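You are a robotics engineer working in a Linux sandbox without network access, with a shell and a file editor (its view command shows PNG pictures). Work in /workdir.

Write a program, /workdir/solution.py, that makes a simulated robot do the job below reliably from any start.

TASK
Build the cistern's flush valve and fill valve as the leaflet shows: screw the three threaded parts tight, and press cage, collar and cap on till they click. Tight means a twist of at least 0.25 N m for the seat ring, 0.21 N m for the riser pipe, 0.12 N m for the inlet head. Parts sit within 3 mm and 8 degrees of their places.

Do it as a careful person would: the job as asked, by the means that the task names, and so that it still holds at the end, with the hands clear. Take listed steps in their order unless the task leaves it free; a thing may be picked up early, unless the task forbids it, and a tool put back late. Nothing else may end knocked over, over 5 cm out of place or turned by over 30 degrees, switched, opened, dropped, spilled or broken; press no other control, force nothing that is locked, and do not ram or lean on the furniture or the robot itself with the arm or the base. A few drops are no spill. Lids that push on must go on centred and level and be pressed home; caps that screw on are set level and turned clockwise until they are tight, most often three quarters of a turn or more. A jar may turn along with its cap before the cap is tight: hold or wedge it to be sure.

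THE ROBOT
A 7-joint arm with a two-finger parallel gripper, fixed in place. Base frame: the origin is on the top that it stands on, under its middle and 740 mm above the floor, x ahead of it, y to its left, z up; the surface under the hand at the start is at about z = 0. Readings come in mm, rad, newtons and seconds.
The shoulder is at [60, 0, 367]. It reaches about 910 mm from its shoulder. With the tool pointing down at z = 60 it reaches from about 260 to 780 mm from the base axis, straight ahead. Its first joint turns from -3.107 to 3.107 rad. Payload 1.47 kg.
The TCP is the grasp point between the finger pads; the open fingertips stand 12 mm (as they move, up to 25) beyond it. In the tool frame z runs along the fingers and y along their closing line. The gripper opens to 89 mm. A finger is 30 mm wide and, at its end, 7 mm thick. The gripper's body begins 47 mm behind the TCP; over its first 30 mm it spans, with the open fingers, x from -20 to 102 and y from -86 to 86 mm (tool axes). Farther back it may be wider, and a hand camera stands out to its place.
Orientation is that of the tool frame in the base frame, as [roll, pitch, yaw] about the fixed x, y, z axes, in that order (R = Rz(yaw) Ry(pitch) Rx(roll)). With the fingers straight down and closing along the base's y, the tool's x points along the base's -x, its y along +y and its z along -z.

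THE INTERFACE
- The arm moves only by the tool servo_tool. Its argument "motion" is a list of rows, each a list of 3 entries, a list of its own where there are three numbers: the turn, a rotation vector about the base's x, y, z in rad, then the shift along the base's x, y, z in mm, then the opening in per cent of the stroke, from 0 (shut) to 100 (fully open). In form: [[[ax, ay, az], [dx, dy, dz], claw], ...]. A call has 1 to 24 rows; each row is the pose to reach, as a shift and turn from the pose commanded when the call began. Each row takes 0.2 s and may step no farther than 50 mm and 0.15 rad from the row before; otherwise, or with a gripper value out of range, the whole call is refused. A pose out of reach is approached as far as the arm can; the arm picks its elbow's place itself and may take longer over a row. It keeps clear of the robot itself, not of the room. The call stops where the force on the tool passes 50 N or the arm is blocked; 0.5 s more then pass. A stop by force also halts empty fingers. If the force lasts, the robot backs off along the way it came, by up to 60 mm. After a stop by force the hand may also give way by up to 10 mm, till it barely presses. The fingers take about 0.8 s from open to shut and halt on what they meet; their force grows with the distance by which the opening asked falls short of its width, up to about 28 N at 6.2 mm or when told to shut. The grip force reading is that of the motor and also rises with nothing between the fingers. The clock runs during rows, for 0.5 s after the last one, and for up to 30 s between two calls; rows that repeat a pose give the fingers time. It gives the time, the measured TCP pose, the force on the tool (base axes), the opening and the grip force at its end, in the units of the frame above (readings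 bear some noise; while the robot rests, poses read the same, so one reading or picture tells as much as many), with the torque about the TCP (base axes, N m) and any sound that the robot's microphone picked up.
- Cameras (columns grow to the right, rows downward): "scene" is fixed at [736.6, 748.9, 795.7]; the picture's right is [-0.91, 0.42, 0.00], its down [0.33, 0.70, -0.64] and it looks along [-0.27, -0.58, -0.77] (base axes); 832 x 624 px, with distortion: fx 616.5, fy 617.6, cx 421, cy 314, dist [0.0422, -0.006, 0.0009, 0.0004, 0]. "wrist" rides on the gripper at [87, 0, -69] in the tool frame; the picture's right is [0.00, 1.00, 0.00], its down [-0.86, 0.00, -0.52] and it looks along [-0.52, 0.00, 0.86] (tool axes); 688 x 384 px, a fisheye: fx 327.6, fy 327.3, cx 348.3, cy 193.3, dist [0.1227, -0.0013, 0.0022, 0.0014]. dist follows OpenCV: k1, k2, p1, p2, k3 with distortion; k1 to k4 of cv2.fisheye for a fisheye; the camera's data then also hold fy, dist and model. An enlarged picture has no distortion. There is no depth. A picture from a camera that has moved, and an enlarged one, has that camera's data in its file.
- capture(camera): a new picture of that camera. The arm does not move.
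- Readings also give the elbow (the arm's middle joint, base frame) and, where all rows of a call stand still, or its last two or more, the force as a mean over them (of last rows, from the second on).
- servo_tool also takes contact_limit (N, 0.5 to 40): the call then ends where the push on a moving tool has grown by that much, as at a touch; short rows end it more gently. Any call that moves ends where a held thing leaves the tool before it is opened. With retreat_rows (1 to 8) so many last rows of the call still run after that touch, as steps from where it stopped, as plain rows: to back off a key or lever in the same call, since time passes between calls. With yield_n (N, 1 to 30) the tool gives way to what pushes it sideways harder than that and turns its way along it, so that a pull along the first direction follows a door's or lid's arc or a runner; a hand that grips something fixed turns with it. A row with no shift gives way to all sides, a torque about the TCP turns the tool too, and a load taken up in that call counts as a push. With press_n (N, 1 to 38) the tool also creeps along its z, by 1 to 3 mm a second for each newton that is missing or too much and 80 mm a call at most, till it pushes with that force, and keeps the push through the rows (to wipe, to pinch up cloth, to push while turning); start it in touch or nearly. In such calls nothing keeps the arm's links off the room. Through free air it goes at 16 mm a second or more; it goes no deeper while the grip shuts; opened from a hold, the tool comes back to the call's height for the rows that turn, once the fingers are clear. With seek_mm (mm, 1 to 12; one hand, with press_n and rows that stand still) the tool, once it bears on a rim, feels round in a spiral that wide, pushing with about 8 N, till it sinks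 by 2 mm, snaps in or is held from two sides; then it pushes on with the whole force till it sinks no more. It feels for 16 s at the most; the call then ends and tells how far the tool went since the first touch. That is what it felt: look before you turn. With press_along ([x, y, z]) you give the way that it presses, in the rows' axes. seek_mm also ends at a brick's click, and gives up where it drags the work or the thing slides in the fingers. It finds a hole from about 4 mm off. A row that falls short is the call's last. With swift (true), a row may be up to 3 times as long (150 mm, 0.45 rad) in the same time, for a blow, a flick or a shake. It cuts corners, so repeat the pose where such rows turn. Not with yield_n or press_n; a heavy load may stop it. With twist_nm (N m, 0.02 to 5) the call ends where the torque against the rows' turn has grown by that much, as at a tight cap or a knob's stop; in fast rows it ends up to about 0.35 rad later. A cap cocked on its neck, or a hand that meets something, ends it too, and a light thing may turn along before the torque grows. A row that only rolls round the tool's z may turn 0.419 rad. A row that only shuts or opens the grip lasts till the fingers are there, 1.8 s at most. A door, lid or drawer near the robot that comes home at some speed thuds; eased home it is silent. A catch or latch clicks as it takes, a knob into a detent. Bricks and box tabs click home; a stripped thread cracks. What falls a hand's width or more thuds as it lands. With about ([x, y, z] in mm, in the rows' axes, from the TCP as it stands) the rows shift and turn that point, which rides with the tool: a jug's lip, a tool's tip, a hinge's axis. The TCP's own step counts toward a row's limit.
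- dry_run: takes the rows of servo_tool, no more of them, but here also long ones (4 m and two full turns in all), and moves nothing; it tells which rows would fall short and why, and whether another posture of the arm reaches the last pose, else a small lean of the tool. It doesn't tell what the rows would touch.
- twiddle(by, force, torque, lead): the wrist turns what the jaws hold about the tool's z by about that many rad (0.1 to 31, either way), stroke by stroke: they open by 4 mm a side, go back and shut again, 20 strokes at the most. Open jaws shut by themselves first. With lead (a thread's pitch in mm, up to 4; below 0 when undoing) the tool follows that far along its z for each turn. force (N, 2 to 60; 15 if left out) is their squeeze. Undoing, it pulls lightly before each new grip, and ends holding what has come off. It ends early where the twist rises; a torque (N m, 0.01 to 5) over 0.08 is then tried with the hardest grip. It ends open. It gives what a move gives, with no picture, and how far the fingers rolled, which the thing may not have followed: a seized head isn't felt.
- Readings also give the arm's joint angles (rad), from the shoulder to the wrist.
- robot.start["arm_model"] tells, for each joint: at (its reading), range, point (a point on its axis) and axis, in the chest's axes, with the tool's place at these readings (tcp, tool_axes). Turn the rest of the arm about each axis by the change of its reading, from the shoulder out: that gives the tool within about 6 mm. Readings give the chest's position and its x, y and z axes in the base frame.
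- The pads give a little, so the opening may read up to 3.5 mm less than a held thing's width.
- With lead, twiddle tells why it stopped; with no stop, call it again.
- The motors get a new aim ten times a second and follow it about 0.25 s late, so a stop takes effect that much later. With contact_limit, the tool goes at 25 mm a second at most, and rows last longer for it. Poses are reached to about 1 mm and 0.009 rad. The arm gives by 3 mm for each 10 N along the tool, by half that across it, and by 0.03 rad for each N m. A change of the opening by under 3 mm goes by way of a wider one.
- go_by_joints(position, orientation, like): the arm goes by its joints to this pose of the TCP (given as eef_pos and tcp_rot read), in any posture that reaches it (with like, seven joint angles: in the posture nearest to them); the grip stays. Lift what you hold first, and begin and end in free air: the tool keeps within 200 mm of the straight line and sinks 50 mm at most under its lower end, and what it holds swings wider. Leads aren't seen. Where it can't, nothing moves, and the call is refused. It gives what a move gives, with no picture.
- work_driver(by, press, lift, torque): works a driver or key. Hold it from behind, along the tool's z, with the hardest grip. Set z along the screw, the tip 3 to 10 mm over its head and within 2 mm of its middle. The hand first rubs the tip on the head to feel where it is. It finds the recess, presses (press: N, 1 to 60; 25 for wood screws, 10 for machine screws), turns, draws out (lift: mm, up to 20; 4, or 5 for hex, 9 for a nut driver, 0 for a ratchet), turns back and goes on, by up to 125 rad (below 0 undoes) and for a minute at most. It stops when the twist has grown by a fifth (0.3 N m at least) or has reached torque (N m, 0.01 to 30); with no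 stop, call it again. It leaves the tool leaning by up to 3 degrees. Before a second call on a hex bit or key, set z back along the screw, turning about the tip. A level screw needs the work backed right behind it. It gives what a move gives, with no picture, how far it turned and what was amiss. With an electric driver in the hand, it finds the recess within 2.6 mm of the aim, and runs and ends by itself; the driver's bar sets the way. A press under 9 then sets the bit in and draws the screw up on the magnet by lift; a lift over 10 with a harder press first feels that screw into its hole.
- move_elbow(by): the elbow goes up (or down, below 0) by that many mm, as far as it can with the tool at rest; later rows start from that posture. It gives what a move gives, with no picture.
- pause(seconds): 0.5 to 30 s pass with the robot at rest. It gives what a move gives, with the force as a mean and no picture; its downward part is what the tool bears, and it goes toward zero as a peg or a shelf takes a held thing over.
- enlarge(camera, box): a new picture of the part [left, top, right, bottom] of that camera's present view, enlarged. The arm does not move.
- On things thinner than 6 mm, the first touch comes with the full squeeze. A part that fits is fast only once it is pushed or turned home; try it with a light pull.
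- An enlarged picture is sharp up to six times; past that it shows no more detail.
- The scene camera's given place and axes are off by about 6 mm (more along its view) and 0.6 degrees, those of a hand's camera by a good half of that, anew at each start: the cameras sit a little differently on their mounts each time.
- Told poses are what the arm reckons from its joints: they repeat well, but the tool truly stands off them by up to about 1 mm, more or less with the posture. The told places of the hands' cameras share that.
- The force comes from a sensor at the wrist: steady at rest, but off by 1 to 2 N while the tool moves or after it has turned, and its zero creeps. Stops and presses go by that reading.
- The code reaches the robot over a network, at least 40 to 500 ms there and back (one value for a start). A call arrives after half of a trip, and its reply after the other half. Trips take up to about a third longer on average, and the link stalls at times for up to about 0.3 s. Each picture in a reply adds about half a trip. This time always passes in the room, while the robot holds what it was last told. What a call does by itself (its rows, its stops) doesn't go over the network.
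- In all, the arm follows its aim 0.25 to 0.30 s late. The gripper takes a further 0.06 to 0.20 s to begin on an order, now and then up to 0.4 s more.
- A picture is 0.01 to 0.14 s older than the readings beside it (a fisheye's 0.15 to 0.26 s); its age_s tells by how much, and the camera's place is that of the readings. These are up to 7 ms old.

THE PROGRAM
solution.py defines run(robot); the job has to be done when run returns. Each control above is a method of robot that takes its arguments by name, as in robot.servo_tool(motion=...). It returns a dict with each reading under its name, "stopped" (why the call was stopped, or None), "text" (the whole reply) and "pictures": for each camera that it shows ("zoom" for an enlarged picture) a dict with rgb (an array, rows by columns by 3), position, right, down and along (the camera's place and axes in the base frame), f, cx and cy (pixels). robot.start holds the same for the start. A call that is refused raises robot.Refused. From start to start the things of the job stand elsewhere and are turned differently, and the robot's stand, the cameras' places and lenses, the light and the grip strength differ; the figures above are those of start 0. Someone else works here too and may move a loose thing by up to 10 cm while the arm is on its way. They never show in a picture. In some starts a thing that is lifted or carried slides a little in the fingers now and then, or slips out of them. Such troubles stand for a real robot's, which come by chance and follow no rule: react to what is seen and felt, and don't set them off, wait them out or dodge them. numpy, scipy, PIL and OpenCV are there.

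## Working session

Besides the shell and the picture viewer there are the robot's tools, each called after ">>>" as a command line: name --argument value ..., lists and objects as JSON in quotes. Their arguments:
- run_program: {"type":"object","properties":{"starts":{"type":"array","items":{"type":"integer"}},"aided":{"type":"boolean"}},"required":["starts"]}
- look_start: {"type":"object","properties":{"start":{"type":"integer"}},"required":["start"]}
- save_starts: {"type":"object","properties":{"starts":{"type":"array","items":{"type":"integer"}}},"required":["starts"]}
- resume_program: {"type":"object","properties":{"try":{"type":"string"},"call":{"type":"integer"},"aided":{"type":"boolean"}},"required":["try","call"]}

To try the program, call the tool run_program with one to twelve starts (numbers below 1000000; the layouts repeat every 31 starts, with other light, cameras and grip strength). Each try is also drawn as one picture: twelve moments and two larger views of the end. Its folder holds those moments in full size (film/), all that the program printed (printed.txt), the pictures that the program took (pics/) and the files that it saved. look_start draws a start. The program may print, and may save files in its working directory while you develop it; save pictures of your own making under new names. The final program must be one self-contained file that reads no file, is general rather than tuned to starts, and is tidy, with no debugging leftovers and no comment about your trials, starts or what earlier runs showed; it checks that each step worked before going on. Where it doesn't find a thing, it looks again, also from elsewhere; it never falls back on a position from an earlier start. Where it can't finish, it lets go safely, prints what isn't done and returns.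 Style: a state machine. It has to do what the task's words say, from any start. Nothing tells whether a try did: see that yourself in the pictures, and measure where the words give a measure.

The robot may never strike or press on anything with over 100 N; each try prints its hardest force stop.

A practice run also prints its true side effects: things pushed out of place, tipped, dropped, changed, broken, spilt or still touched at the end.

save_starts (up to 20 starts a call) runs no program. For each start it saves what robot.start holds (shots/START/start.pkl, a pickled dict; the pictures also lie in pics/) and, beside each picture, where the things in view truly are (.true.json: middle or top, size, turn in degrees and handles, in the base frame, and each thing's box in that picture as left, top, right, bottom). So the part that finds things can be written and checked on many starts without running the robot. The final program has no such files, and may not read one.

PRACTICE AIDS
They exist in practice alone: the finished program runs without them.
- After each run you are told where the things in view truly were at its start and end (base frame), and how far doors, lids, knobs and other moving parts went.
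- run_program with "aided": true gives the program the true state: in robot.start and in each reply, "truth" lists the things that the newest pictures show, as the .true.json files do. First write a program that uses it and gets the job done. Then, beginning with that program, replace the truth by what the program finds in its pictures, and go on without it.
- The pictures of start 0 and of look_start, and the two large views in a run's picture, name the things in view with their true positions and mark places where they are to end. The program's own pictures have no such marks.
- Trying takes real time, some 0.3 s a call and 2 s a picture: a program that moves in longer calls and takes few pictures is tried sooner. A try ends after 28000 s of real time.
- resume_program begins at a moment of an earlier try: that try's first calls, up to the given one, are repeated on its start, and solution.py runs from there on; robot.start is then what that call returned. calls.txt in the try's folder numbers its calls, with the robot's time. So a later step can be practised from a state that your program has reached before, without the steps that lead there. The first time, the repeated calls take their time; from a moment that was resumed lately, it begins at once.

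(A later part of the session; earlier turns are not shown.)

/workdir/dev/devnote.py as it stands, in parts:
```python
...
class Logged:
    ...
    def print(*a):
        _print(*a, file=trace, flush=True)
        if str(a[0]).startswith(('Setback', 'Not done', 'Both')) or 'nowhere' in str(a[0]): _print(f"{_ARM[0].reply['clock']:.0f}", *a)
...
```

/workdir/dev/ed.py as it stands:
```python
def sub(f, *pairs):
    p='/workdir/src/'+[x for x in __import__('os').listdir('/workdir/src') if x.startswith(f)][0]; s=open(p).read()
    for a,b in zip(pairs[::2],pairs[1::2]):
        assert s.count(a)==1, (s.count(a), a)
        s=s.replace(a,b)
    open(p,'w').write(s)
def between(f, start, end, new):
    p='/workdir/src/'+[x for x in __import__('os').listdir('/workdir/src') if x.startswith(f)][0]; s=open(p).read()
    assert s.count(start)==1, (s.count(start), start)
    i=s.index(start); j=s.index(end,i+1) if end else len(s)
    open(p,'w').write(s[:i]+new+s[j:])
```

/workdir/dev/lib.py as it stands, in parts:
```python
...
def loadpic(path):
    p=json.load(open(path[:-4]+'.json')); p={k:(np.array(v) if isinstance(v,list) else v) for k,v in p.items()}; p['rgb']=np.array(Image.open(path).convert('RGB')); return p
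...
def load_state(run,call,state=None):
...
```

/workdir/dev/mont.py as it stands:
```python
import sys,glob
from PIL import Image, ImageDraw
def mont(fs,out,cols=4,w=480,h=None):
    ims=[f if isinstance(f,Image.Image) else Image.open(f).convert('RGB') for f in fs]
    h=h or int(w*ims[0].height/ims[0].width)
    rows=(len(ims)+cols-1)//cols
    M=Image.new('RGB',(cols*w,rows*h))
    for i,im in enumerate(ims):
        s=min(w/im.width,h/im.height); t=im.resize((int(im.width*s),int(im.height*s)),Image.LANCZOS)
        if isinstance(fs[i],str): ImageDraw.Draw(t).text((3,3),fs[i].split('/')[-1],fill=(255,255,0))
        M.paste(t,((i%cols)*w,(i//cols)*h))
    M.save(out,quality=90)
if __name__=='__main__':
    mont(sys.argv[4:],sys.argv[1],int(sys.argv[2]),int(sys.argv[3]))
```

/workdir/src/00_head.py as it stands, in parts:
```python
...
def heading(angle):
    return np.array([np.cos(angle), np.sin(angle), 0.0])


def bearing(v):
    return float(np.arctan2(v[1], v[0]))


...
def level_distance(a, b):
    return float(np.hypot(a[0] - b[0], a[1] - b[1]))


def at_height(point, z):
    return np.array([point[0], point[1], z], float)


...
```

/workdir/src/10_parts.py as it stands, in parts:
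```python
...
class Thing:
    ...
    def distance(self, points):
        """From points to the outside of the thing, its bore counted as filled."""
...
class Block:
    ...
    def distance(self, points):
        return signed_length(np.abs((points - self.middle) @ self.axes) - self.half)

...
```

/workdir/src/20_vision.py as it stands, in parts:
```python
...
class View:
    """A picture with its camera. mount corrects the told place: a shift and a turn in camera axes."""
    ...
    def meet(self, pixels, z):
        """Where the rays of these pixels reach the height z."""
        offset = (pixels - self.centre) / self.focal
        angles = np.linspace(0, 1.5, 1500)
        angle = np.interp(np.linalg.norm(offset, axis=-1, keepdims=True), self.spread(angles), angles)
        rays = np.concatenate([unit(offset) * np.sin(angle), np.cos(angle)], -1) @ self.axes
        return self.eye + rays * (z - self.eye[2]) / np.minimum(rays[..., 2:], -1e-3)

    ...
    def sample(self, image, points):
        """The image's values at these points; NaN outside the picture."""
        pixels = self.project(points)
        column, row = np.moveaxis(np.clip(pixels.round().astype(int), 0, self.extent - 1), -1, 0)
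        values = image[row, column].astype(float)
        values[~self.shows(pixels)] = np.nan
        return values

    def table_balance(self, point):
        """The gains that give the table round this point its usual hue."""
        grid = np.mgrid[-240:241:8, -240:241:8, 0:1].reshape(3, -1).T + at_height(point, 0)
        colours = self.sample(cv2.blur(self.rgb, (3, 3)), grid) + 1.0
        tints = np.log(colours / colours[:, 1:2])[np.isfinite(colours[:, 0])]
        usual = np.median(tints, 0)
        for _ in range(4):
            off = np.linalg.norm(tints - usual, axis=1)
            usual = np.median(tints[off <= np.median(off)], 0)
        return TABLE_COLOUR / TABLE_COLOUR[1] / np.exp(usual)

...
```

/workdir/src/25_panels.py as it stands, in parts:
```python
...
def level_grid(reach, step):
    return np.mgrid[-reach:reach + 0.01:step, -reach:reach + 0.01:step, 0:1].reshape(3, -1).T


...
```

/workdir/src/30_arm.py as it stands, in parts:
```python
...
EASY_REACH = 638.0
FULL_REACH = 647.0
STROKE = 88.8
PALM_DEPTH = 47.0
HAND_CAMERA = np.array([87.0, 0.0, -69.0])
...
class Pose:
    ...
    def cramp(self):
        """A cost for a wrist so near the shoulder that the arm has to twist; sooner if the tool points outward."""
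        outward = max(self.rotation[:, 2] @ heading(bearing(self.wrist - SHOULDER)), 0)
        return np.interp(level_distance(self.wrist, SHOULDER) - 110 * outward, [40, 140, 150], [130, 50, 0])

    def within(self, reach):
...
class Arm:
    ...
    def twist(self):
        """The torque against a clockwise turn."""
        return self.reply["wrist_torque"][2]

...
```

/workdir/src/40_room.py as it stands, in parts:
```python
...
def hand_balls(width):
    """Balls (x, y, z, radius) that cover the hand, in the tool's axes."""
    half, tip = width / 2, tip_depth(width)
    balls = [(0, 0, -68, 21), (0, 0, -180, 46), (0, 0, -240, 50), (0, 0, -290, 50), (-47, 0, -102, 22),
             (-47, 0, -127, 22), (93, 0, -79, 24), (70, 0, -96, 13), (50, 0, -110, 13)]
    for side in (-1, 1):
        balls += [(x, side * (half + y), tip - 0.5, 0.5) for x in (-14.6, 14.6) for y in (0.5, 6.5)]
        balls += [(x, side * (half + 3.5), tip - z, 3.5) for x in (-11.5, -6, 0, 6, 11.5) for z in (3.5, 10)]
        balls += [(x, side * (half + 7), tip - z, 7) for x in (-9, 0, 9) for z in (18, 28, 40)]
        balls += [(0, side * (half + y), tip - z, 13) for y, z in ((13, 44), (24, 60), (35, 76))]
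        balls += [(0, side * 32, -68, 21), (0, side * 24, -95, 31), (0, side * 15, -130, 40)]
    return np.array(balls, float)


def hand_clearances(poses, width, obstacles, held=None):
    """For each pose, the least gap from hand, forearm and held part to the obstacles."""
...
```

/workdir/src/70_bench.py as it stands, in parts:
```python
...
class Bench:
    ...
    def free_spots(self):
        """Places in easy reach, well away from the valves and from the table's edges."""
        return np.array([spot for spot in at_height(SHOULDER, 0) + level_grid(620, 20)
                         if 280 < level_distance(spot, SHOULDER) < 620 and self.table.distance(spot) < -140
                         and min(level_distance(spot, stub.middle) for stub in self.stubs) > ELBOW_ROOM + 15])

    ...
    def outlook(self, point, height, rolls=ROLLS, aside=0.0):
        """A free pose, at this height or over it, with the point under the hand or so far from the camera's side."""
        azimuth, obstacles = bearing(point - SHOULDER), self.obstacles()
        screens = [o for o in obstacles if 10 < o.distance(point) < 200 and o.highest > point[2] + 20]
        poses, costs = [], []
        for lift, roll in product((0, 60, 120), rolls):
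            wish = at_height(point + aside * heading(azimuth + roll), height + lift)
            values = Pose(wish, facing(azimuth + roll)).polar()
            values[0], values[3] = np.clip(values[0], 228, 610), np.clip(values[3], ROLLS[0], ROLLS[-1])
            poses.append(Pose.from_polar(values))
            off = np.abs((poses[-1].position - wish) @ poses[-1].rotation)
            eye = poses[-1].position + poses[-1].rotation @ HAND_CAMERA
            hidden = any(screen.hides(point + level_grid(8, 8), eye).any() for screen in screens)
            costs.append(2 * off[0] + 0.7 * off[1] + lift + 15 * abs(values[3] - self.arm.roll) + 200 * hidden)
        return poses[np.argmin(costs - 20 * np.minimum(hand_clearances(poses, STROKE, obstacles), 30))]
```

View /tmp/m.png

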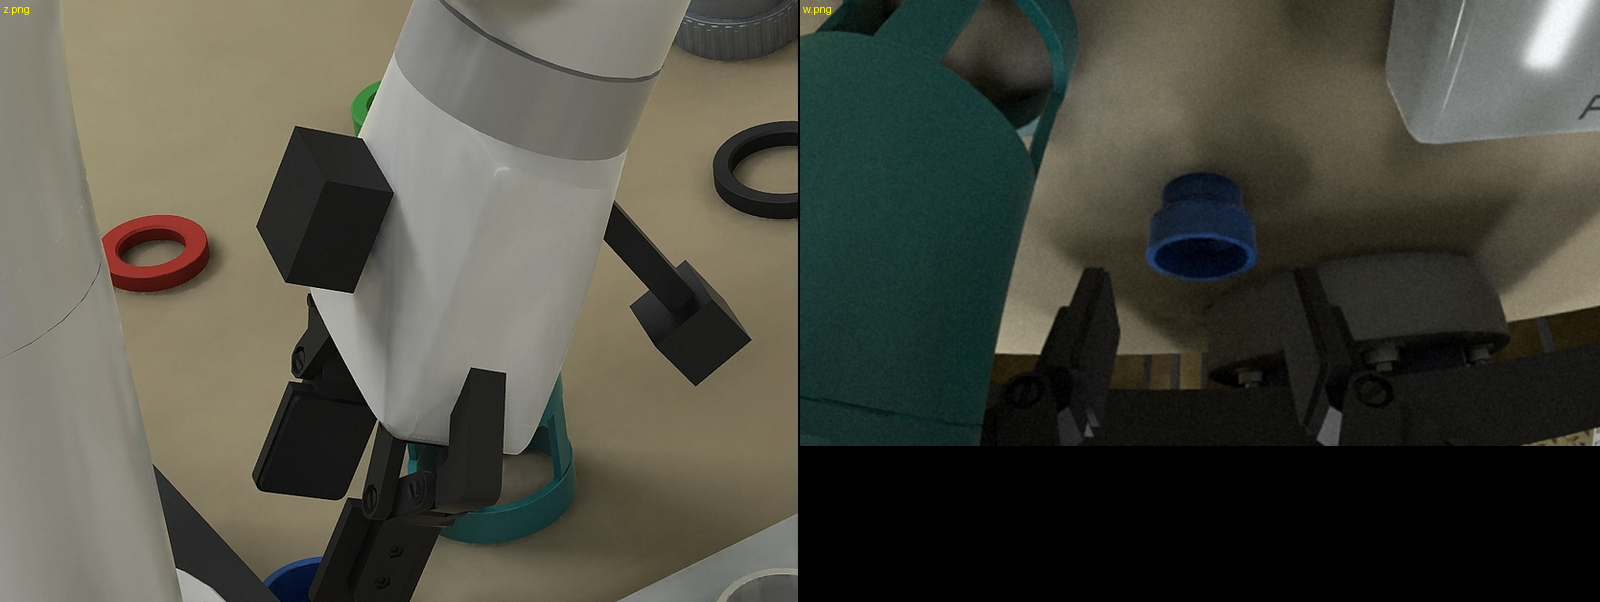

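```bash
cd /workdir/dev; python3 - <<'E'
from ed import *
sub('40', """        balls += [(0, side * (half + y), tip - z, 13) for y, z in ((13, 44), (24, 60), (35, 76))]
        balls += [(0, side * 32, -68, 21), (0, side * 24, -95, 31), (0, side * 15, -130, 40)]
""", """        balls += [(x, side * (half + y), tip - z, 13) for x in (-7, 7) for y, z in ((24, 60), (35, 76))]
        balls += [(x, side * y, -55, 8) for x in (-14, 14) for y in (26, 40)]
        balls += [(0, side * (half + 13), tip - 44, 13), (0, side * 32, -68, 21), (0, side * 24, -95, 31),
                  (0, side * 15, -130, 40)]
""")
sub('30', '''FULL_REACH = 647.0
''','''FULL_REACH = 647.0
LEFTMOST = 1.85     # the bearing beyond which the arm meets the pole of its stand
''',
'''        """A cost for a wrist so near the shoulder that the arm has to twist; sooner if the tool points outward."""
        outward = max(self.rotation[:, 2] @ heading(bearing(self.wrist - SHOULDER)), 0)
        return np.interp(level_distance(self.wrist, SHOULDER) - 110 * outward, [40, 140, 150], [130, 50, 0])
''','''        """A cost for a wrist so near the shoulder, or the stand's pole, that the arm has to twist."""
        azimuth = bearing(self.wrist - SHOULDER)
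        outward = max(self.rotation[:, 2] @ heading(azimuth), 0)
        return (np.interp(level_distance(self.wrist, SHOULDER) - 110 * outward, [40, 140, 150], [130, 50, 0])
                + 500 * max(azimuth - LEFTMOST, 0))
''')
sub('70','''                         if 280 < level_distance(spot, SHOULDER) < 620 and self.table.distance(spot) < -140
''','''                         if 280 < level_distance(spot, SHOULDER) < 620 and bearing(spot - SHOULDER) < LEFTMOST - 0.2
                         and self.table.distance(spot) < -140
''',
'''            values[0], values[3] = np.clip(values[0], 228, 610), np.clip(values[3], ROLLS[0], ROLLS[-1])
''','''            values[:4] = np.clip(values[:4], [228, -np.pi, 0, ROLLS[0]], [610, LEFTMOST, np.inf, ROLLS[-1]])
''')
E
cd ..; python3 - <<'E'
exec(open('/workdir/dev/lib.py').read())
J=load_state('043_start192',108)
p=Pose(np.array([195.4,73.5,64.9]),Rotation.from_euler('xyz',[-3.134,0.492,-0.209]).as_matrix())
cage=[t for s,t in J.bench.loose.items() if s.name=='guide cage'][0]
print('gap',hand_clearances([p],56,[cage]))
E
cat dev/t3.py; timeout 560 python3 dev/t3.py > /tmp/t3.txt 2>&1; grep -c "" /tmp/t3.txt; grep "BLOCK\|NO GRIP\|Error" /tmp/t3.txt | head
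```

```text
gap [-2.993]
from lib import *
cv2.setNumThreads(1)
class Fake:
    class Refused(Exception): pass
    def __init__(s,st): s.start=st
    def capture(s,camera): return {'pictures':s.start['pictures']}
def setup(s):
    st,T=shot(s); J=Job(Fake(st)); B,L=J.bench,J.lookout
    v=View(st['pictures']['scene']); v.balance=v.table_balance(v.meet(v.centre,0)); O=[]
    for sh in (GASKET,SEAL,FILL_FLOAT,CAGE,COLLAR,DIAPHRAGM,SEAT,RISER,FLUSH_FLOAT):
        if sh.name not in T: continue
        t0=Thing(sh,np.array(T[sh.name]['centre']),UP); t=home_in(v,t0,50)
        if t.quality>.4: O.append((t0.middle,v.project(t.middle)))
    def res(x):
        v.remount(x*[6,6,9,.01,.01,.01]); return np.r_[np.concatenate([v.project(P)-u for P,u in O]),x*.5]
    L.cameras.mounts['scene']=least_squares(res,np.zeros(6),loss='soft_l1').x*[6,6,9,.01,.01,.01]
    assert L.spot_base('scene'); L.spot_leaflet(); v=L.cameras.present('scene')
    for sh in PARTS:
        if sh.name not in T: continue
        t=Thing(sh,np.array(T[sh.name]['centre']),UP)
        if T[sh.name]['tilt']>10:
            t=max((home_in(v,Thing(sh,t.middle,a),3) for a in fallen_axes(sh)),key=by_quality); t=t.moved(max(-t.lowest,0)*UP)
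        else: t=Thing.standing(sh,t.middle,T[sh.name]['foot_top_z'][0])
        B.loose[sh]=t
    L.spot_peg_block('scene',B.loose[RISER])
    return J
def job(s):
    J=setup(s); B=J.bench; o=[f'{s}: stubs r '+' '.join(f'{level_distance(t.middle,SHOULDER):.0f}' for t in B.stubs)]; t0=time.time()
    def fetch(sh):
        t=B.loose[sh]; g=best_grip(t,B.obstacles([t]))
        if not g:
            o.append(f'   {sh.name} BLOCKED')
            for th in sorted(B.loose.values(), key=lambda x: t.distance(x.middle) - x.highest / 3):
                if th is not t and t.distance(th.middle) < 150 and best_grip(th, B.obstacles([th])): return fetch(th.shape)
            return
        del B.loose[sh]; h=between_fingers(g.pose,t)
        p=best_resting_pose(h,g.width,B.free_spots(),B.obstacles()+B.to_come(),g.pose.position)
        if p is None: o.append(f'   {sh.name} NO REST'); return
        B.loose[sh]=n=p.to_world(h).settled()
        o.append(f'   fetch {sh.name} r{level_distance(t.middle,SHOULDER):.0f} lean{t.lean:.1f} pitch {np.arcsin(g.pose.rotation[2,0]):.2f} x {g.pose.to_tool(t).middle[0]:.0f} {g.slants_in} roll {g.pose.polar()[3]:.1f} gap {hand_clearances([g.pose],g.opening,B.obstacles([n]))[0]:.0f} -> r{level_distance(n.middle,SHOULDER):.0f} lean{n.lean:.1f} pitch {np.arcsin(p.rotation[2,0]):.2f} roll {p.polar()[3]:.1f} gap {hand_clearances([p],g.opening,B.obstacles([n]))[0]:.0f} spots {len(B.free_spots())}')
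    while J.steps:
        step=J.step
        while (a:=J.awkward_part()): J.fetches[a]+=1; fetch(a)
        if step.part in B.loose:
            t=B.loose[step.part]; g=best_grip(t,B.obstacles([t]))
            if not g: o.append(f'   {t.shape.name} NO GRIP')
            else:
                gap=hand_clearances([g.pose],g.opening,B.obstacles([t]))[0]
                if g.pose.rotation[2,0] or gap<8 or abs(g.pose.polar()[3])>1.7: o.append(f'   {t.shape.name} r{g.pose.polar()[0]:.0f} pitch {np.arcsin(g.pose.rotation[2,0]):.2f} x {g.pose.to_tool(t).middle[0]:.0f} {g.slants_in} roll {g.pose.polar()[3]:.1f} gap {gap:.0f}')
            del B.loose[step.part]
        B.mounted[step.part]=Thing.standing(step.part,J.on_valve(step,0),step.rest)
        if step.twist:
            e=J.stroke_ends()
            if e[1]-e[0]<3.6: o.append(f'   {step.part.name} sector {e}')
        J.steps.pop(0)
    return '\n'.join(o)+f'  [{time.time()-t0:.0f}s]'
if __name__=='__main__':
    from multiprocessing import Pool
    for r in Pool(2).imap(job,[int(a) for a in sys.argv[1:]] or range(31)): print(r,flush=True)
144
   overflow collar BLOCKED
```

```bash
cd /workdir; python3 dev/mont.py /tmp/m.png 3 560 runs/043_start192/pics/000_scene.png runs/043_start192/pics/000_wrist.png $(ls runs/043_start192/pics/*.png | sort | sed -n 3,6p); ls runs/043_start192/pics/*.png | sort | head -8; cat src/25_panels.py; grep -h "base scene\|base wrist" runs/04[3]_start*/trace.txt runs/036*/trace.txt | awk '$1=="0.0"{printf "%s %s; ", $3,$4}'
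```

```text
runs/043_start192/pics/000_scene.png
runs/043_start192/pics/000_wrist.png
runs/043_start192/pics/001_scene.png
runs/043_start192/pics/002_wrist.png
runs/043_start192/pics/013_scene.png
runs/043_start192/pics/014_wrist.png
runs/043_start192/pics/022_scene.png
runs/043_start192/pics/023_wrist.png
def find_panel(view, colour, inside, outside, centres, yaws):
    """Place and turn of a flat thing: its paint shows at the points inside, and not at those outside."""
    paint = cv2.GaussianBlur(view.paint(colour), (0, 0), 1.5)
    weights = np.concatenate([np.full(len(inside), 1 / len(inside)), np.full(len(outside), -1 / len(outside))])
    pattern = np.vstack([inside, outside])
    best = (-np.inf, None, None)
    for step in (5.0, 1.5, None):
        for yaw in yaws:
            scores = np.nan_to_num(view.sample(paint, centres[:, None] + pattern @ turn(yaw * UP).T), nan=0.4) @ weights
            best = max(best, (scores.max(), centres[scores.argmax()], yaw), key=lambda entry: entry[0])
        if step:
            centres, yaws = best[1] + level_grid(4 * step, step), best[2] + np.arange(-4, 5) * step / 150
    return best


def level_grid(reach, step):
    return np.mgrid[-reach:reach + 0.01:step, -reach:reach + 0.01:step, 0:1].reshape(3, -1).T


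def border(half_length, half_width, z=0.0):
    """Points round a level rectangle."""
    run = np.linspace(-0.9, 0.9, 10)
    return np.array([(x * half_length, y * half_width, z)
                     for side in (-1, 1) for t in run for x, y in ((t, side), (side, t))])


scene 0.87; scene 0.26; wrist 0.16; scene 0.86; scene 0.99; scene 0.98; scene 0.94; scene 0.82; scene 0.94; scene 0.91; scene 0.97; scene 0.92; scene 0.99; scene 0.24; wrist 0.94; scene 0.91; scene 0.95; scene 0.95; scene 0.96; scene 0.95; scene 0.85; scene 0.90; scene 0.96; scene 0.95; scene 0.96; scene 0.96; 
```

View /tmp/m.png

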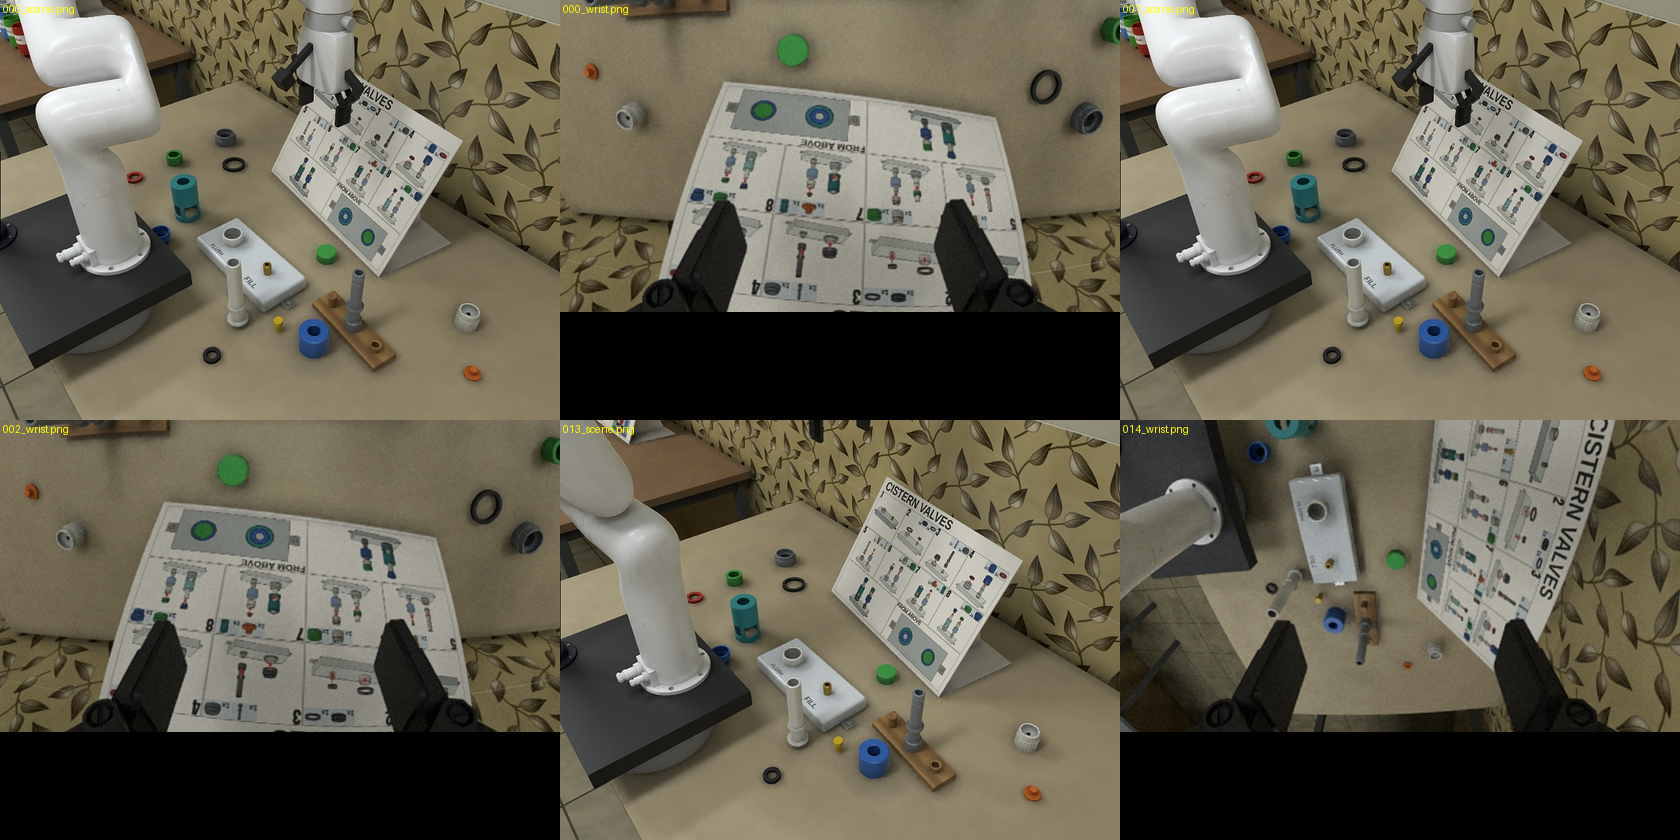

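```bash
cd /workdir; grep -B3 -A4 BLOCKED /tmp/t3.txt | cut -c1-200; grep -A6 "^18:" /tmp/t3.txt | cut -c1-200; cat > dev/t15.py <<'E'
from lib import *
cv2.setNumThreads(1)
def job(f):
    p=loadpic(f); v=View(p); c=v.meet(v.centre,0)
    b=v.table_balance(c)
    grid = np.mgrid[-400:401:12, -400:401:12, 0:1].reshape(3, -1).T + at_height(c, 0)
    colours = v.sample(cv2.blur(v.rgb, (3, 3)), grid) + 1.0
    tints = np.log(colours / colours[:, 1:2])[np.isfinite(colours[:, 0])]
    usual=np.log(TABLE_COLOUR/TABLE_COLOUR[1])
    for _ in range(6):
        off = np.linalg.norm(tints - usual, axis=1)
        usual = np.median(tints[off <= np.quantile(off,0.3)], 0)
    return f,b,TABLE_COLOUR / TABLE_COLOUR[1] / np.exp(usual)
if __name__=='__main__':
  for cam in('scene','wrist'):
    F={f.split('start')[-1].split('/')[0] if 'runs' in f else f.split('/')[-3]:f for f in glob.glob(f'/workdir/runs/*/pics/000_{cam}.png')+glob.glob(f'/workdir/shots/*/pics/000_{cam}.png')}
    R=[job(f) for f in F.values()]
    B=np.array([r[2] for r in R]); print(cam,len(R),B.min(0),B.max(0))
    for f,a,b in R:
        if np.abs(a-b).max()>0.03: print(f[9:],a,b)
E
cd dev; python3 t15.py
```

```text
18: stubs r 335 410
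   fetch overflow tube r391 lean0.0 pitch 0.00 x 0 False roll 0.0 gap 60 -> r601 lean0.0 pitch 0.00 roll 0.0 gap 60 spots 370
   fetch flush seal r176 lean0.0 pitch -0.35 x 10 True roll -0.8 gap 17 -> r404 lean0.0 pitch -0.35 roll 0.0 gap 35 spots 370
   overflow collar BLOCKED
   fetch guide cage r299 lean0.0 pitch 0.00 x 0 False roll 0.0 gap 58 -> r300 lean0.0 pitch 0.00 roll 0.0 gap 60 spots 370
   fetch overflow collar r268 lean0.0 pitch -0.65 x 11 True roll -0.5 gap 19 -> r405 lean0.0 pitch -0.65 roll 0.5 gap 32 spots 370  [9s]
19: stubs r 477 381
   fetch guide cage r761 lean0.0 pitch 0.35 x -22 False roll 0.0 gap 60 -> r544 lean0.0 pitch 0.35 roll 0.0 gap 54 spots 489
18: stubs r 335 410
   fetch overflow tube r391 lean0.0 pitch 0.00 x 0 False roll 0.0 gap 60 -> r601 lean0.0 pitch 0.00 roll 0.0 gap 60 spots 370
   fetch flush seal r176 lean0.0 pitch -0.35 x 10 True roll -0.8 gap 17 -> r404 lean0.0 pitch -0.35 roll 0.0 gap 35 spots 370
   overflow collar BLOCKED
   fetch guide cage r299 lean0.0 pitch 0.00 x 0 False roll 0.0 gap 58 -> r300 lean0.0 pitch 0.00 roll 0.0 gap 60 spots 370
   fetch overflow collar r268 lean0.0 pitch -0.65 x 11 True roll -0.5 gap 19 -> r405 lean0.0 pitch -0.65 roll 0.5 gap 32 spots 370  [9s]
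19: stubs r 477 381
scene 95 [0.909 1.    0.906] [1.105 1.    1.062]
runs/033_start99/pics/000_scene.png [1.063 1.    0.835] [0.993 1.    0.986]
runs/036_start161/pics/000_scene.png [1.079 1.    0.811] [1.011 1.    0.965]
runs/043_start192/pics/000_scene.png [1.105 1.    0.824] [1.031 1.    0.982]
wrist 95 [0.942 1.    0.908] [1.126 1.    1.057]
shots/8/pics/000_wrist.png [1.097 1.    0.827] [1.027 1.    0.974]
runs/026_start89/pics/000_wrist.png [1.073 1.    0.862] [1.002 1.    1.029]
shots/1/pics/000_wrist.png [1.037 1.    0.926] [1.023 1.    0.958]
runs/036_start176/pics/000_wrist.png [1.031 1.    0.822] [0.958 1.    0.975]
runs/036_start163/pics/000_wrist.png [1.025 1.    0.948] [1.012 1.    0.991]
runs/026_start86/pics/000_wrist.png [1.14  1.    0.811] [1.073 1.    0.958]
runs/026_start68/pics/000_wrist.png [1.118 1.    0.851] [1.05 1.   1.01]
runs/043_start204/pics/000_wrist.png [0.987 1.    1.027] [0.994 1.    0.995]
runs/036_start173/pics/000_wrist.png [1.105 1.    0.891] [1.094 1.    0.93 ]
shots/0/pics/000_wrist.png [1.065 1.    0.863] [1.003 1.    1.016]
shots/29/pics/000_wrist.png [1.089 1.    0.833] [1.022 1.    0.989]
runs/035_start126/pics/000_wrist.png [1.092 1.    0.823] [1.021 1.    0.969]
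runs/033_start113/pics/000_wrist.png [1.056 1.    0.91 ] [1.039 1.    0.951]
runs/043_start192/pics/000_wrist.png [1.102 1.    0.829] [1.032 1.    0.979]
runs/035_start114/pics/000_wrist.png [1.19  1.    0.775] [1.126 1.    0.908]
runs/026_start69/pics/000_wrist.png [1.154 1.    0.779] [1.089 1.    0.91 ]
shots/4/pics/000_wrist.png [1.077 1.    0.809] [1.013 1.    0.935]
runs/036_start168/pics/000_wrist.png [1.025 1.    0.977] [1.016 1.    1.007]
shots/23/pics/000_wrist.png [1.099 1.    0.802] [1.029 1.    0.94 ]
shots/21/pics/000_wrist.png [1.057 1.    0.888] [1.048 1.    0.919]
shots/2/pics/000_wrist.png [1.105 1.    0.791] [1.039 1.    0.936]
shots/7/pics/000_wrist.png [1.139 1.    0.861] [1.063 1.    1.016]
shots/22/pics/000_wrist.png [1.066 1.    0.836] [1.008 1.    0.974]
```

```bash
cd /workdir/dev; python3 - <<'E'
from ed import *
sub('20','''        grid = np.mgrid[-240:241:8, -240:241:8, 0:1].reshape(3, -1).T + at_height(point, 0)
        colours = self.sample(cv2.blur(self.rgb, (3, 3)), grid) + 1.0
''','''        colours = self.sample(cv2.blur(self.rgb, (3, 3)), at_height(point, 0) + level_grid(400, 12)) + 1.0
''','''        usual = np.median(tints, 0)
        for _ in range(4):
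            off = np.linalg.norm(tints - usual, axis=1)
            usual = np.median(tints[off <= np.median(off)], 0)
''','''        usual = np.log(TABLE_COLOUR / TABLE_COLOUR[1])
        for _ in range(6):
            off = np.linalg.norm(tints - usual, axis=1)
            usual = np.median(tints[off <= np.quantile(off, 0.3)], 0)
''')
E
cd ..
grep -v "refresh\|stroke\|snug\|sector\|DECIDE\|identify scene" runs/043_start214/trace.txt | awk '$1+0>185 && $1+0<300 || /Setback/' | cut -c1-200 | head -36; echo;  grep -v "stroke\|snug\|sector\|DECIDE\|identify scene" runs/043_start201/trace.txt | awk '$1+0>310 && $1+0<590 || /Setback/' | cut -c1-180 | head -64
```

```text
 189.7 gripped 16.80 17.00 27.30 (0.00, -0.10, -0.30) [0.169 0.248 0.188] 
 191.2 ===== SET_DOWN outlet gasket inlet filter call 137 real 435 cpu 42
 192.4 in hand [18.52 -0.04 21.88] [-0.988 0.001 -0.154] moved [1.59 -0.04 -0.75] 0.82  <n041>
 200.7 in hand [18.29 -0.38 21.88] [-0.987 0.000 -0.161] moved [-0.231 -0.335 0.006] 0.80  <n042>
 205.1 set down [-159.16 -359.89 8.15] [0.517 0.842 0.155] 0.52 (-0.30, -0.20, -0.90) 
 208.2 ===== PICK outlet gasket inlet filter call 147 real 465 cpu 43
 208.2 grip ([405.9 -2.12 31.32 -0 -0 -0.8], 0.80, -6.26, False, 3.48, 33.00, 158.68) 
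 213.2 grip ([405.91 -2.12 31.32 -0 -0 -0.8], 0.80, -6.26, False, 3.49, 33.00, 150.64) 
 217.6 identify wrist inlet filter 0.00 ((inlet filter, 0.77)) [-159.32 -359.57 8.72] [0.528 0.836 0.149]  <n043>
 217.6 grip ([413.11 -2.12 30.93 -0.02 0 0], 0.00, 8.08, False, 60.00, 33.00, 180.06) 
 224.3 identify wrist inlet filter 0.77 ((inlet filter, 0.84)) [-158.97 -359.38 7.84] [0.513 0.841 0.172]  <n044>
 224.3 grip ([403.26 -2.12 30.42 -0 -0 -0.6], 0.60, 1.76, False, 17.66, 33.00, 115.78) 
 230.8 identify wrist inlet filter 0.84 ((inlet filter, 0.78)) [-159.01 -359.69 8.74] [0.520 0.840 0.153]  <n045>
 230.8 grip ([405.89 -2.12 30.13 -0.01 -0.01 -0.8], 0.80, -4.73, False, 2.82, 33.00, 157.08) 
 236.4 identify wrist inlet filter 0.78 ((inlet filter, 0.76)) [-159.23 -359.45 8.8] [0.527 0.836 0.150]  <n046>
 236.4 grip ([412.96 -2.12 31.02 -0.02 0 0], 0.00, 8.07, False, 60.00, 33.00, 180.04) 
 243.0 identify wrist inlet filter 0.76 ((inlet filter, 0.83)) [-158.97 -359.6 7.81] [0.513 0.842 0.169]  <n047>
 243.0 grip ([405.82 -2.12 29.38 -0 -0 -0.8], 0.80, -4.88, False, 3.71, 33.00, 154.05) 
Setback: the inlet filter does not keep its place.
 243.0 ===== RECOVER outlet gasket inlet filter call 183 real 525 cpu 47
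 248.4 ===== PICK outlet gasket inlet filter call 185 real 529 cpu 47
 248.4 grip ([405.82 -2.12 29.38 -0 -0 -0.8], 0.80, -4.88, False, 3.71, 33.00, 154.05) 
 253.5 grip ([405.84 -2.12 29.38 -0 -0 -0.8], 0.80, -4.88, False, 3.72, 33.00, 146.00) 
 257.7 identify wrist inlet filter 0.83 ((inlet filter, 0.76)) [-158.9 -359.63 9.03] [0.521 0.840 0.149]  <n048>
 257.7 grip ([405.77 -2.12 30.39 -0.01 -0.01 -0.8], 0.80, -4.70, False, 2.68, 33.00, 149.80) 
 264.0 gripped 16.80 17.00 28.40 (0.30, 0.30, -0.10) [-0.530 -0.124 -0.286] 
 265.6 ===== SET_DOWN outlet gasket inlet filter call 201 real 554 cpu 49
 266.8 in hand [-5.5 -0.35 26.81] [-0.613 0.002 -0.790] moved [-0.76 -0.35 1.47] 0.83  <n049>
 274.0 in hand [-6.55 -0.37 26.09] [-0.611 0.002 -0.792] moved [-1.05 -0.02 -0.72] 0.88  <n050>
 279.5 set down [-159.13 -339.94 14.87] [-0.003 0.001 1.000] 0.35 (0.40, 0.30, 2.00) 
 282.8 ===== PICK outlet gasket outlet gasket call 211 real 580 cpu 50
 282.8 grip ([452.18 -1.21 22.73 0.26 0 0], 0.00, 0.00, False, 26.14, 73, -10.68) 
 291.6 identify wrist outlet gasket 0.60 ((outlet gasket, 0.87)) [222.59 -421.13 4] [0.000 0.000 1.000]  <n051>
 291.6 grip ([451.43 -1.2 22.73 0.26 0 0], 0.00, 0.00, False, 27.23, 73, -18.68) 
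 297.8 gripped 56.30 57 27.20 (0.30, -0.10, -0.10) [0.309 -0.467 -0.127] 
 299.3 ===== MOUNT outlet gasket outlet gasket call 223 real 602 cpu 51

 315.8 stub wrist inlet [402.67 8.14 54.28] 0.91  <n105>
 315.8 mount wrist [0.95 -2.64 6.38] [1.25 2.67 3.79] ([483.22 89.36 30], [402.13 7.76 30]) 1.60 
 315.8 ===== PICK outlet gasket outlet gasket call 153 real 805 cpu 238
 315.8 grip ([227.59 -1.73 27.96 0.14 0 0], 0.00, -6.70, False, 31.61, 73.00, 41.38) 
 324.9 refresh outlet gasket (0.00, [11.81 -15.13 0]) 
 324.9 refresh inlet head (0.10, [-0.480 0.808 0.000]) 
 324.9 refresh head cap None 
 324.9 askew 0.00 [42.37 -241.41 18.4] [-0.258 0.225 0.940] 4.90 
 324.9 identify wrist outlet gasket 0.56 ((outlet gasket, 0.00)) [24.12 -218.03 18.4] [-0.010 -0.526 0.850]  <n106>
Setback: the outlet gasket is not where it was.
 324.9 ===== RECOVER outlet gasket outlet gasket call 160 real 817 cpu 240
 331.1 ===== SEARCH outlet gasket outlet gasket call 162 real 821 cpu 240
 334.7 askew 0.50 [484 231.3 28.77] [0.599 0.783 0.167] 0.00 
 334.7 identify wrist outlet gasket 0.32 ((outlet gasket, 0.54)) [529.55 289.58 4] [0.000 0.000 1.000]  <n107>
 334.7 ===== PICK outlet gasket overflow collar call 167 real 833 cpu 244
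 334.7 grip ([778.47 0.33 39.72 0 -0 -0.5], 0.50, -11.52, False, 60.00, 56, 43.80) 
 352.2 refresh flush seal None 
 352.2 refresh flush float None 
 352.2 refresh guide cage None 
 352.2 refresh overflow collar (0.78, [-0.925 0.426 0.000]) 
 352.2 identify wrist overflow collar 0.75 ((fill float, 0.14), (overflow collar, 0.82)) [796.18 253.37 14] [0.000 0.000 1.000]  <n108>
 352.2 grip ([777.64 0.33 39.72 0 0 -0.5], 0.50, -11.52, False, 60.00, 56, 35.80) 
 358.3 gripped 38.80 40 27.90 (0.10, 0.30, 0.60) [0.092 -0.270 -0.017] 
 359.8 ===== SET_DOWN outlet gasket overflow collar call 179 real 859 cpu 245
 360.9 in hand [-11.31 -0.15 22.96] [0.482 0.001 -0.876] moved [0.202 -0.154 -0.036] 0.76  <n109>
 369.5 in hand [-11.19 -0.46 22.87] [0.484 0.002 -0.875] moved [0.115 -0.309 -0.089] 0.76  <n110>
 376.0 set down [520.04 400.19 14.27] [0.001 -0.002 1.000] 0.23 (-0.30, -0.30, 1.10) 
 378.8 ===== PICK outlet gasket inlet washer call 190 real 899 cpu 250
 378.8 grip ([549.54 -1.4 28.26 -0.95 0 0], 0.00, -0.61, False, 60.00, 45.80, 43.91) 
 393.9 refresh inlet washer (0.00, [-1.69 -17.86 -0]) 
 393.9 refresh head cap (0.87, [-0.525 0.703 0.000]) 
 393.9 askew 0.00 [190.7 -539.75 12.59] [-0.453 -0.450 0.770] 0.00 
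 393.9 identify wrist inlet washer 0.49 ((inlet washer, 0.00)) [155.28 -540.85 10.39] [-0.323 -0.326 0.889]  <n111>
Setback: the inlet washer is not where it was.
 393.9 ===== RECOVER outlet gasket inlet washer call 199 real 917 cpu 252
 399.9 ===== SEARCH outlet gasket inlet washer call 201 real 921 cpu 252
 403.4 identify wrist inlet washer 0.28 ((inlet washer, 0.23)) [304.09 -201.86 18] [0.000 0.000 1.000]  <n112>
 403.4 identify wrist inlet washer 0.23 ((inlet washer, 0.00)) [237.27 66.33 4] [0.000 0.000 1.000]  <n113>
 403.4 identify wrist inlet washer 0.20 ((inlet washer, 0.27)) [294.71 -117.77 18] [0.000 0.000 1.000]  <n114>
 403.4 askew 0.25 [20.22 -117.42 10.87] [-0.098 0.486 0.868] 0.01 
 403.4 identify wrist inlet washer 0.53 ((inlet washer, 0.29)) [23.75 -126.38 10.24] [-0.070 0.409 0.910]  <n118>
 403.4 askew 0.00 [165.45 24.88 14.9] [-0.258 0.225 0.940] 6.04 
 403.4 identify wrist inlet washer 0.52 ((inlet washer, 0.00)) [165.47 24.76 14.9] [0.966 -0.259 0.000]  <n119>
 403.4 askew 0.00 [178.69 -14.87 14.9] [-0.258 0.225 0.940] 6.04 
 403.4 identify wrist inlet washer 0.50 ((inlet washer, 0.00)) [178.7 -14.97 14.9] [0.966 -0.259 0.000]  <n120>
 461.0 identify wrist inlet washer 0.68 ((inlet washer, 0.87)) [172.53 -45.61 4] [0.000 0.000 1.000]  <n130>
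 461.0 ===== PICK outlet gasket inlet washer call 234 real 1039 cpu 293
 461.0 grip ([122.67 -0.39 29.91 -0.26 0.13 0.48], -0.50, 11.28, True, 6.81, 46, 58.00) 
 468.8 refresh riser pipe None 
 468.8 refresh fill float None 
 468.8 refresh overflow tube (0.17, [-0.77 -3.55 0]) 
 468.8 refresh inlet filter (0.83, [-0.899 0.200 0.000]) 
 468.8 refresh inlet head None 
 468.8 refresh inlet washer (0.71, [0.023 0.004 0.000]) 
 468.8 grip ([122.69 -0.39 29.91 -0.26 0.13 0.48], -0.50, 11.28, True, 6.84, 46, 49.91) 
 473.1 refresh riser pipe None 
 473.1 refresh fill float None 
 473.1 refresh overflow tube None 
 473.1 refresh inlet filter None 
 473.1 refresh inlet head None 
 473.1 refresh inlet washer (0.74, [0.007 0.013 0.000]) 
 473.1 identify wrist inlet washer 0.87 ((inlet washer, 0.84)) [172.43 -45.87 4] [0.000 0.000 1.000]  <n131>
 473.1 grip ([122.68 -0.39 29.91 -0.26 0.13 0.48], -0.50, 11.28, True, 6.57, 46, 50.72) 
 478.6 gripped 30.00 30 27.30 (-0.50, 0.10, -0.10) [-0.161 -0.145 0.388] 
```

```bash
cd /workdir; grep -v "stroke\|snug\|sector\|DECIDE" runs/043_start201/trace.txt | awk '$1+0<316 && $1+0>=0 && NR<200' | grep "mount\|base\|stub\|gasket\|washer" | cut -c1-175 | head -70; grep -h "mount wrist" runs/043_*/trace.txt runs/036_*/trace.txt | awk '{print $NF}' | sort -n | tail -8 | tr '\n' ' '
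```

```text
   0.0 ===== FIND_BASE outlet gasket None call 0 real 0 cpu 0
   0.0 base scene 0.94 ((0.15, 0.00), (0.25, 0.51)) 
   0.0 stub scene outlet [495.58 102.07 42.77] 0.46  <n001>
   0.0 stub scene inlet [415.21 21.09 43.42] 0.47  <n002>
   8.7 base wrist 1.00 ((0.09, 0.00), (0.36, 0.54)) 
   8.7 stub wrist outlet [482.27 90.13 57.23] 0.70  <n003>
   8.7 stub wrist inlet [401.64 7.76 56.63] 0.68  <n004>
   8.7 mount wrist [-0.08 -1.25 2.71] [-0.835 0.160 0.074] ([483.41 89.61 30], [401.66 7.57 30]) 0.71 
  16.2 stub wrist outlet [484.04 90.22 54.98] 0.82  <n005>
  16.2 stub wrist inlet [402.51 8.59 56.67] 0.79  <n006>
  16.2 mount wrist [-0.14 -1.73 5.29] [-1.36 0.34 0.21] ([483.05 89.63 30], [401.55 7.94 30]) 1.32 
  23.8 stub wrist outlet [483.8 88.95 52.36] 0.83  <n007>
  23.8 stub wrist inlet [402.46 7.58 54.57] 0.84  <n008>
  23.8 mount wrist [0.94 -2.35 5.67] [0.82 3.05 0.71] ([483.35 89.31 30], [401.84 7.76 30]) 1.42 
  30.1 base scene 0.94 ((0.16, 0.00), (0.25, 0.43)) 
  30.1 stub scene outlet [495.49 101.49 42.31] 0.44  <n009>
  30.1 stub scene inlet [416.32 24.66 46.16] 0.38  <n010>
  30.1 mount scene [0.000 0.000 0.000] [0.000 0.000 0.000] ([483.35 89.31 30], [401.84 7.76 30]) 0.00 
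  30.1 ===== SURVEY outlet gasket None call 28 real 78 cpu 6
  34.0 identify scene outlet gasket 0.76 ((outlet gasket, 0.39)) [508.61 -49.28 4] [0.000 0.000 1.000]  <n011>
  34.0 identify scene outlet gasket 0.23 ((outlet gasket, 0.30)) [523.35 266.33 4] [0.000 0.000 1.000]  <n012>
  34.0 identify scene outlet gasket 0.22 ((outlet gasket, 0.18)) [-308.93 -284.39 4] [0.000 0.000 1.000]  <n013>
  34.0 identify scene inlet washer 0.67 ((inlet washer, 0.38)) [196.71 -16.15 4] [0.000 0.000 1.000]  <n014>
  34.0 identify scene inlet washer 0.29 ((inlet washer, 0.13)) [617.15 188.56 4] [0.000 0.000 1.000]  <n015>
  34.0 identify scene inlet washer 0.28 ((inlet washer, 0.19)) [526.33 275.7 4] [0.000 0.000 1.000]  <n016>
  34.0 identify scene outlet gasket 0.45 ((outlet gasket, 0.56)) [24.12 -218.03 18.4] [-0.010 -0.526 0.850]  <n038>
  34.0 identify scene inlet washer 0.59 ((inlet washer, 0.38)) [152.97 -649.92 14.94] [-0.953 0.302 -0.010]  <n039>
  34.0 identify scene inlet washer 0.52 ((inlet washer, 0.49)) [155.28 -540.85 10.39] [-0.323 -0.326 0.889]  <n040>
 309.7 stub wrist outlet [483.49 89.38 52.16] 0.88  <n103>
 309.7 stub wrist inlet [401.79 7.9 54.07] 0.79  <n104>
 309.7 mount wrist [1.09 -2.73 6.26] [1.63 3.29 2.97] ([483.26 89.31 30], [402.03 7.74 30]) 1.57 
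 315.8 stub wrist inlet [402.67 8.14 54.28] 0.91  <n105>
 315.8 mount wrist [0.95 -2.64 6.38] [1.25 2.67 3.79] ([483.22 89.36 30], [402.13 7.76 30]) 1.60 
 315.8 ===== PICK outlet gasket outlet gasket call 153 real 805 cpu 238
Setback: the outlet gasket is not where it was.
Setback: the inlet washer is not where it was.
1.99 2.20 2.24 2.25 2.27 2.46 2.50 2.77 
```

```bash
cd /workdir; r=runs/043_start201; python3 dev/mont.py /tmp/m.png 4 400 $r/n001.jpg $r/n011.jpg $r/n014.jpg $r/n038.jpg; grep "identify scene" $r/trace.txt | head -28 | cut -c1-120 | awk 'NR>6'
```

```text
  34.0 identify scene seat ring 0.57 ((seat ring, 0.42)) [525.86 280.71 14] [0.000 0.000 1.000]  <n017>
  34.0 identify scene seat ring 0.29 ((seat ring, 0.19)) [500.67 124.75 44] [0.000 0.000 1.000]  <n018>
  34.0 identify scene seat ring 0.20 ((seat ring, 0.16)) [300.38 -195.63 14] [0.000 0.000 1.000]  <n019>
  34.0 identify scene riser pipe 0.54 ((riser pipe, 0.37)) [317.11 -189.18 67] [0.000 0.000 1.000]  <n020>
  34.0 identify scene flush seal 0.84 ((flush seal, 0.38)) [635.62 297.6 3.5] [0.000 0.000 1.000]  <n021>
  34.0 identify scene fill float 0.79 ((fill float, 0.31), (overflow collar, 0.17)) [324.53 -42.89 22] [0.000 0.000 1.00
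  34.0 identify scene fill float 0.29 ((fill float, 0.12), (overflow collar, 0.36)) [803.84 264.98 14] [0.000 0.000 1.00
  34.0 identify scene overflow tube 0.61 ((overflow tube, 0.35)) [308.88 119.05 75] [0.000 0.000 1.000]  <n024>
  34.0 identify scene inlet filter 0.73 ((inlet filter, 0.35)) [329.16 24.25 14.5] [0.000 0.000 1.000]  <n025>
  34.0 identify scene inlet filter 0.38 ((inlet filter, 0.30)) [410.98 4.19 14.5] [0.000 0.000 1.000]  <n026>
  34.0 identify scene flush float 0.80 ((flush float, 0.38), (head cap, 0.32)) [688.91 112.55 13] [0.000 0.000 1.000]  <
  34.0 identify scene flush float 0.58 ((flush float, 0.31), (head cap, 0.32)) [148.93 -338.64 10.5] [0.000 0.000 1.000]
  34.0 identify scene inlet head 0.35 ((inlet head, 0.19)) [238.12 -30.69 18.5] [0.000 0.000 -1.000]  <n029>
  34.0 identify scene inlet head 0.35 ((inlet head, 0.15)) [303.08 108.12 18.5] [0.000 0.000 -1.000]  <n030>
  34.0 identify scene inlet head 0.27 ((inlet head, 0.28)) [504.65 154.19 70] [0.000 0.000 1.000]  <n031>
  34.0 identify scene guide cage 0.84 ((guide cage, 0.31)) [602.97 189.95 46.5] [0.000 0.000 1.000]  <n032>
  34.0 identify scene diaphragm 0.61 ((diaphragm, 0.45)) [432.75 -167.58 8] [0.000 0.000 1.000]  <n033>
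  34.0 identify scene overflow collar 0.72 ((fill float, 0.16), (overflow collar, 0.38)) [803.81 265.09 14] [0.000 0.000
  34.0 identify scene overflow collar 0.30 ((fill float, 0.37), (overflow collar, 0.14)) [324.54 -42.91 22] [0.000 0.000
  34.0 identify scene head cap 0.71 ((flush float, 0.29), (head cap, 0.32)) [690.2 106.84 10.5] [0.000 0.000 1.000]  <n0
  34.0 identify scene head cap 0.69 ((flush float, 0.30), (head cap, 0.38)) [147.2 -337.27 10.5] [0.000 0.000 1.000]  <n
  34.0 identify scene outlet gasket 0.45 ((outlet gasket, 0.56)) [24.12 -218.03 18.4] [-0.010 -0.526 0.850]  <n038>
```

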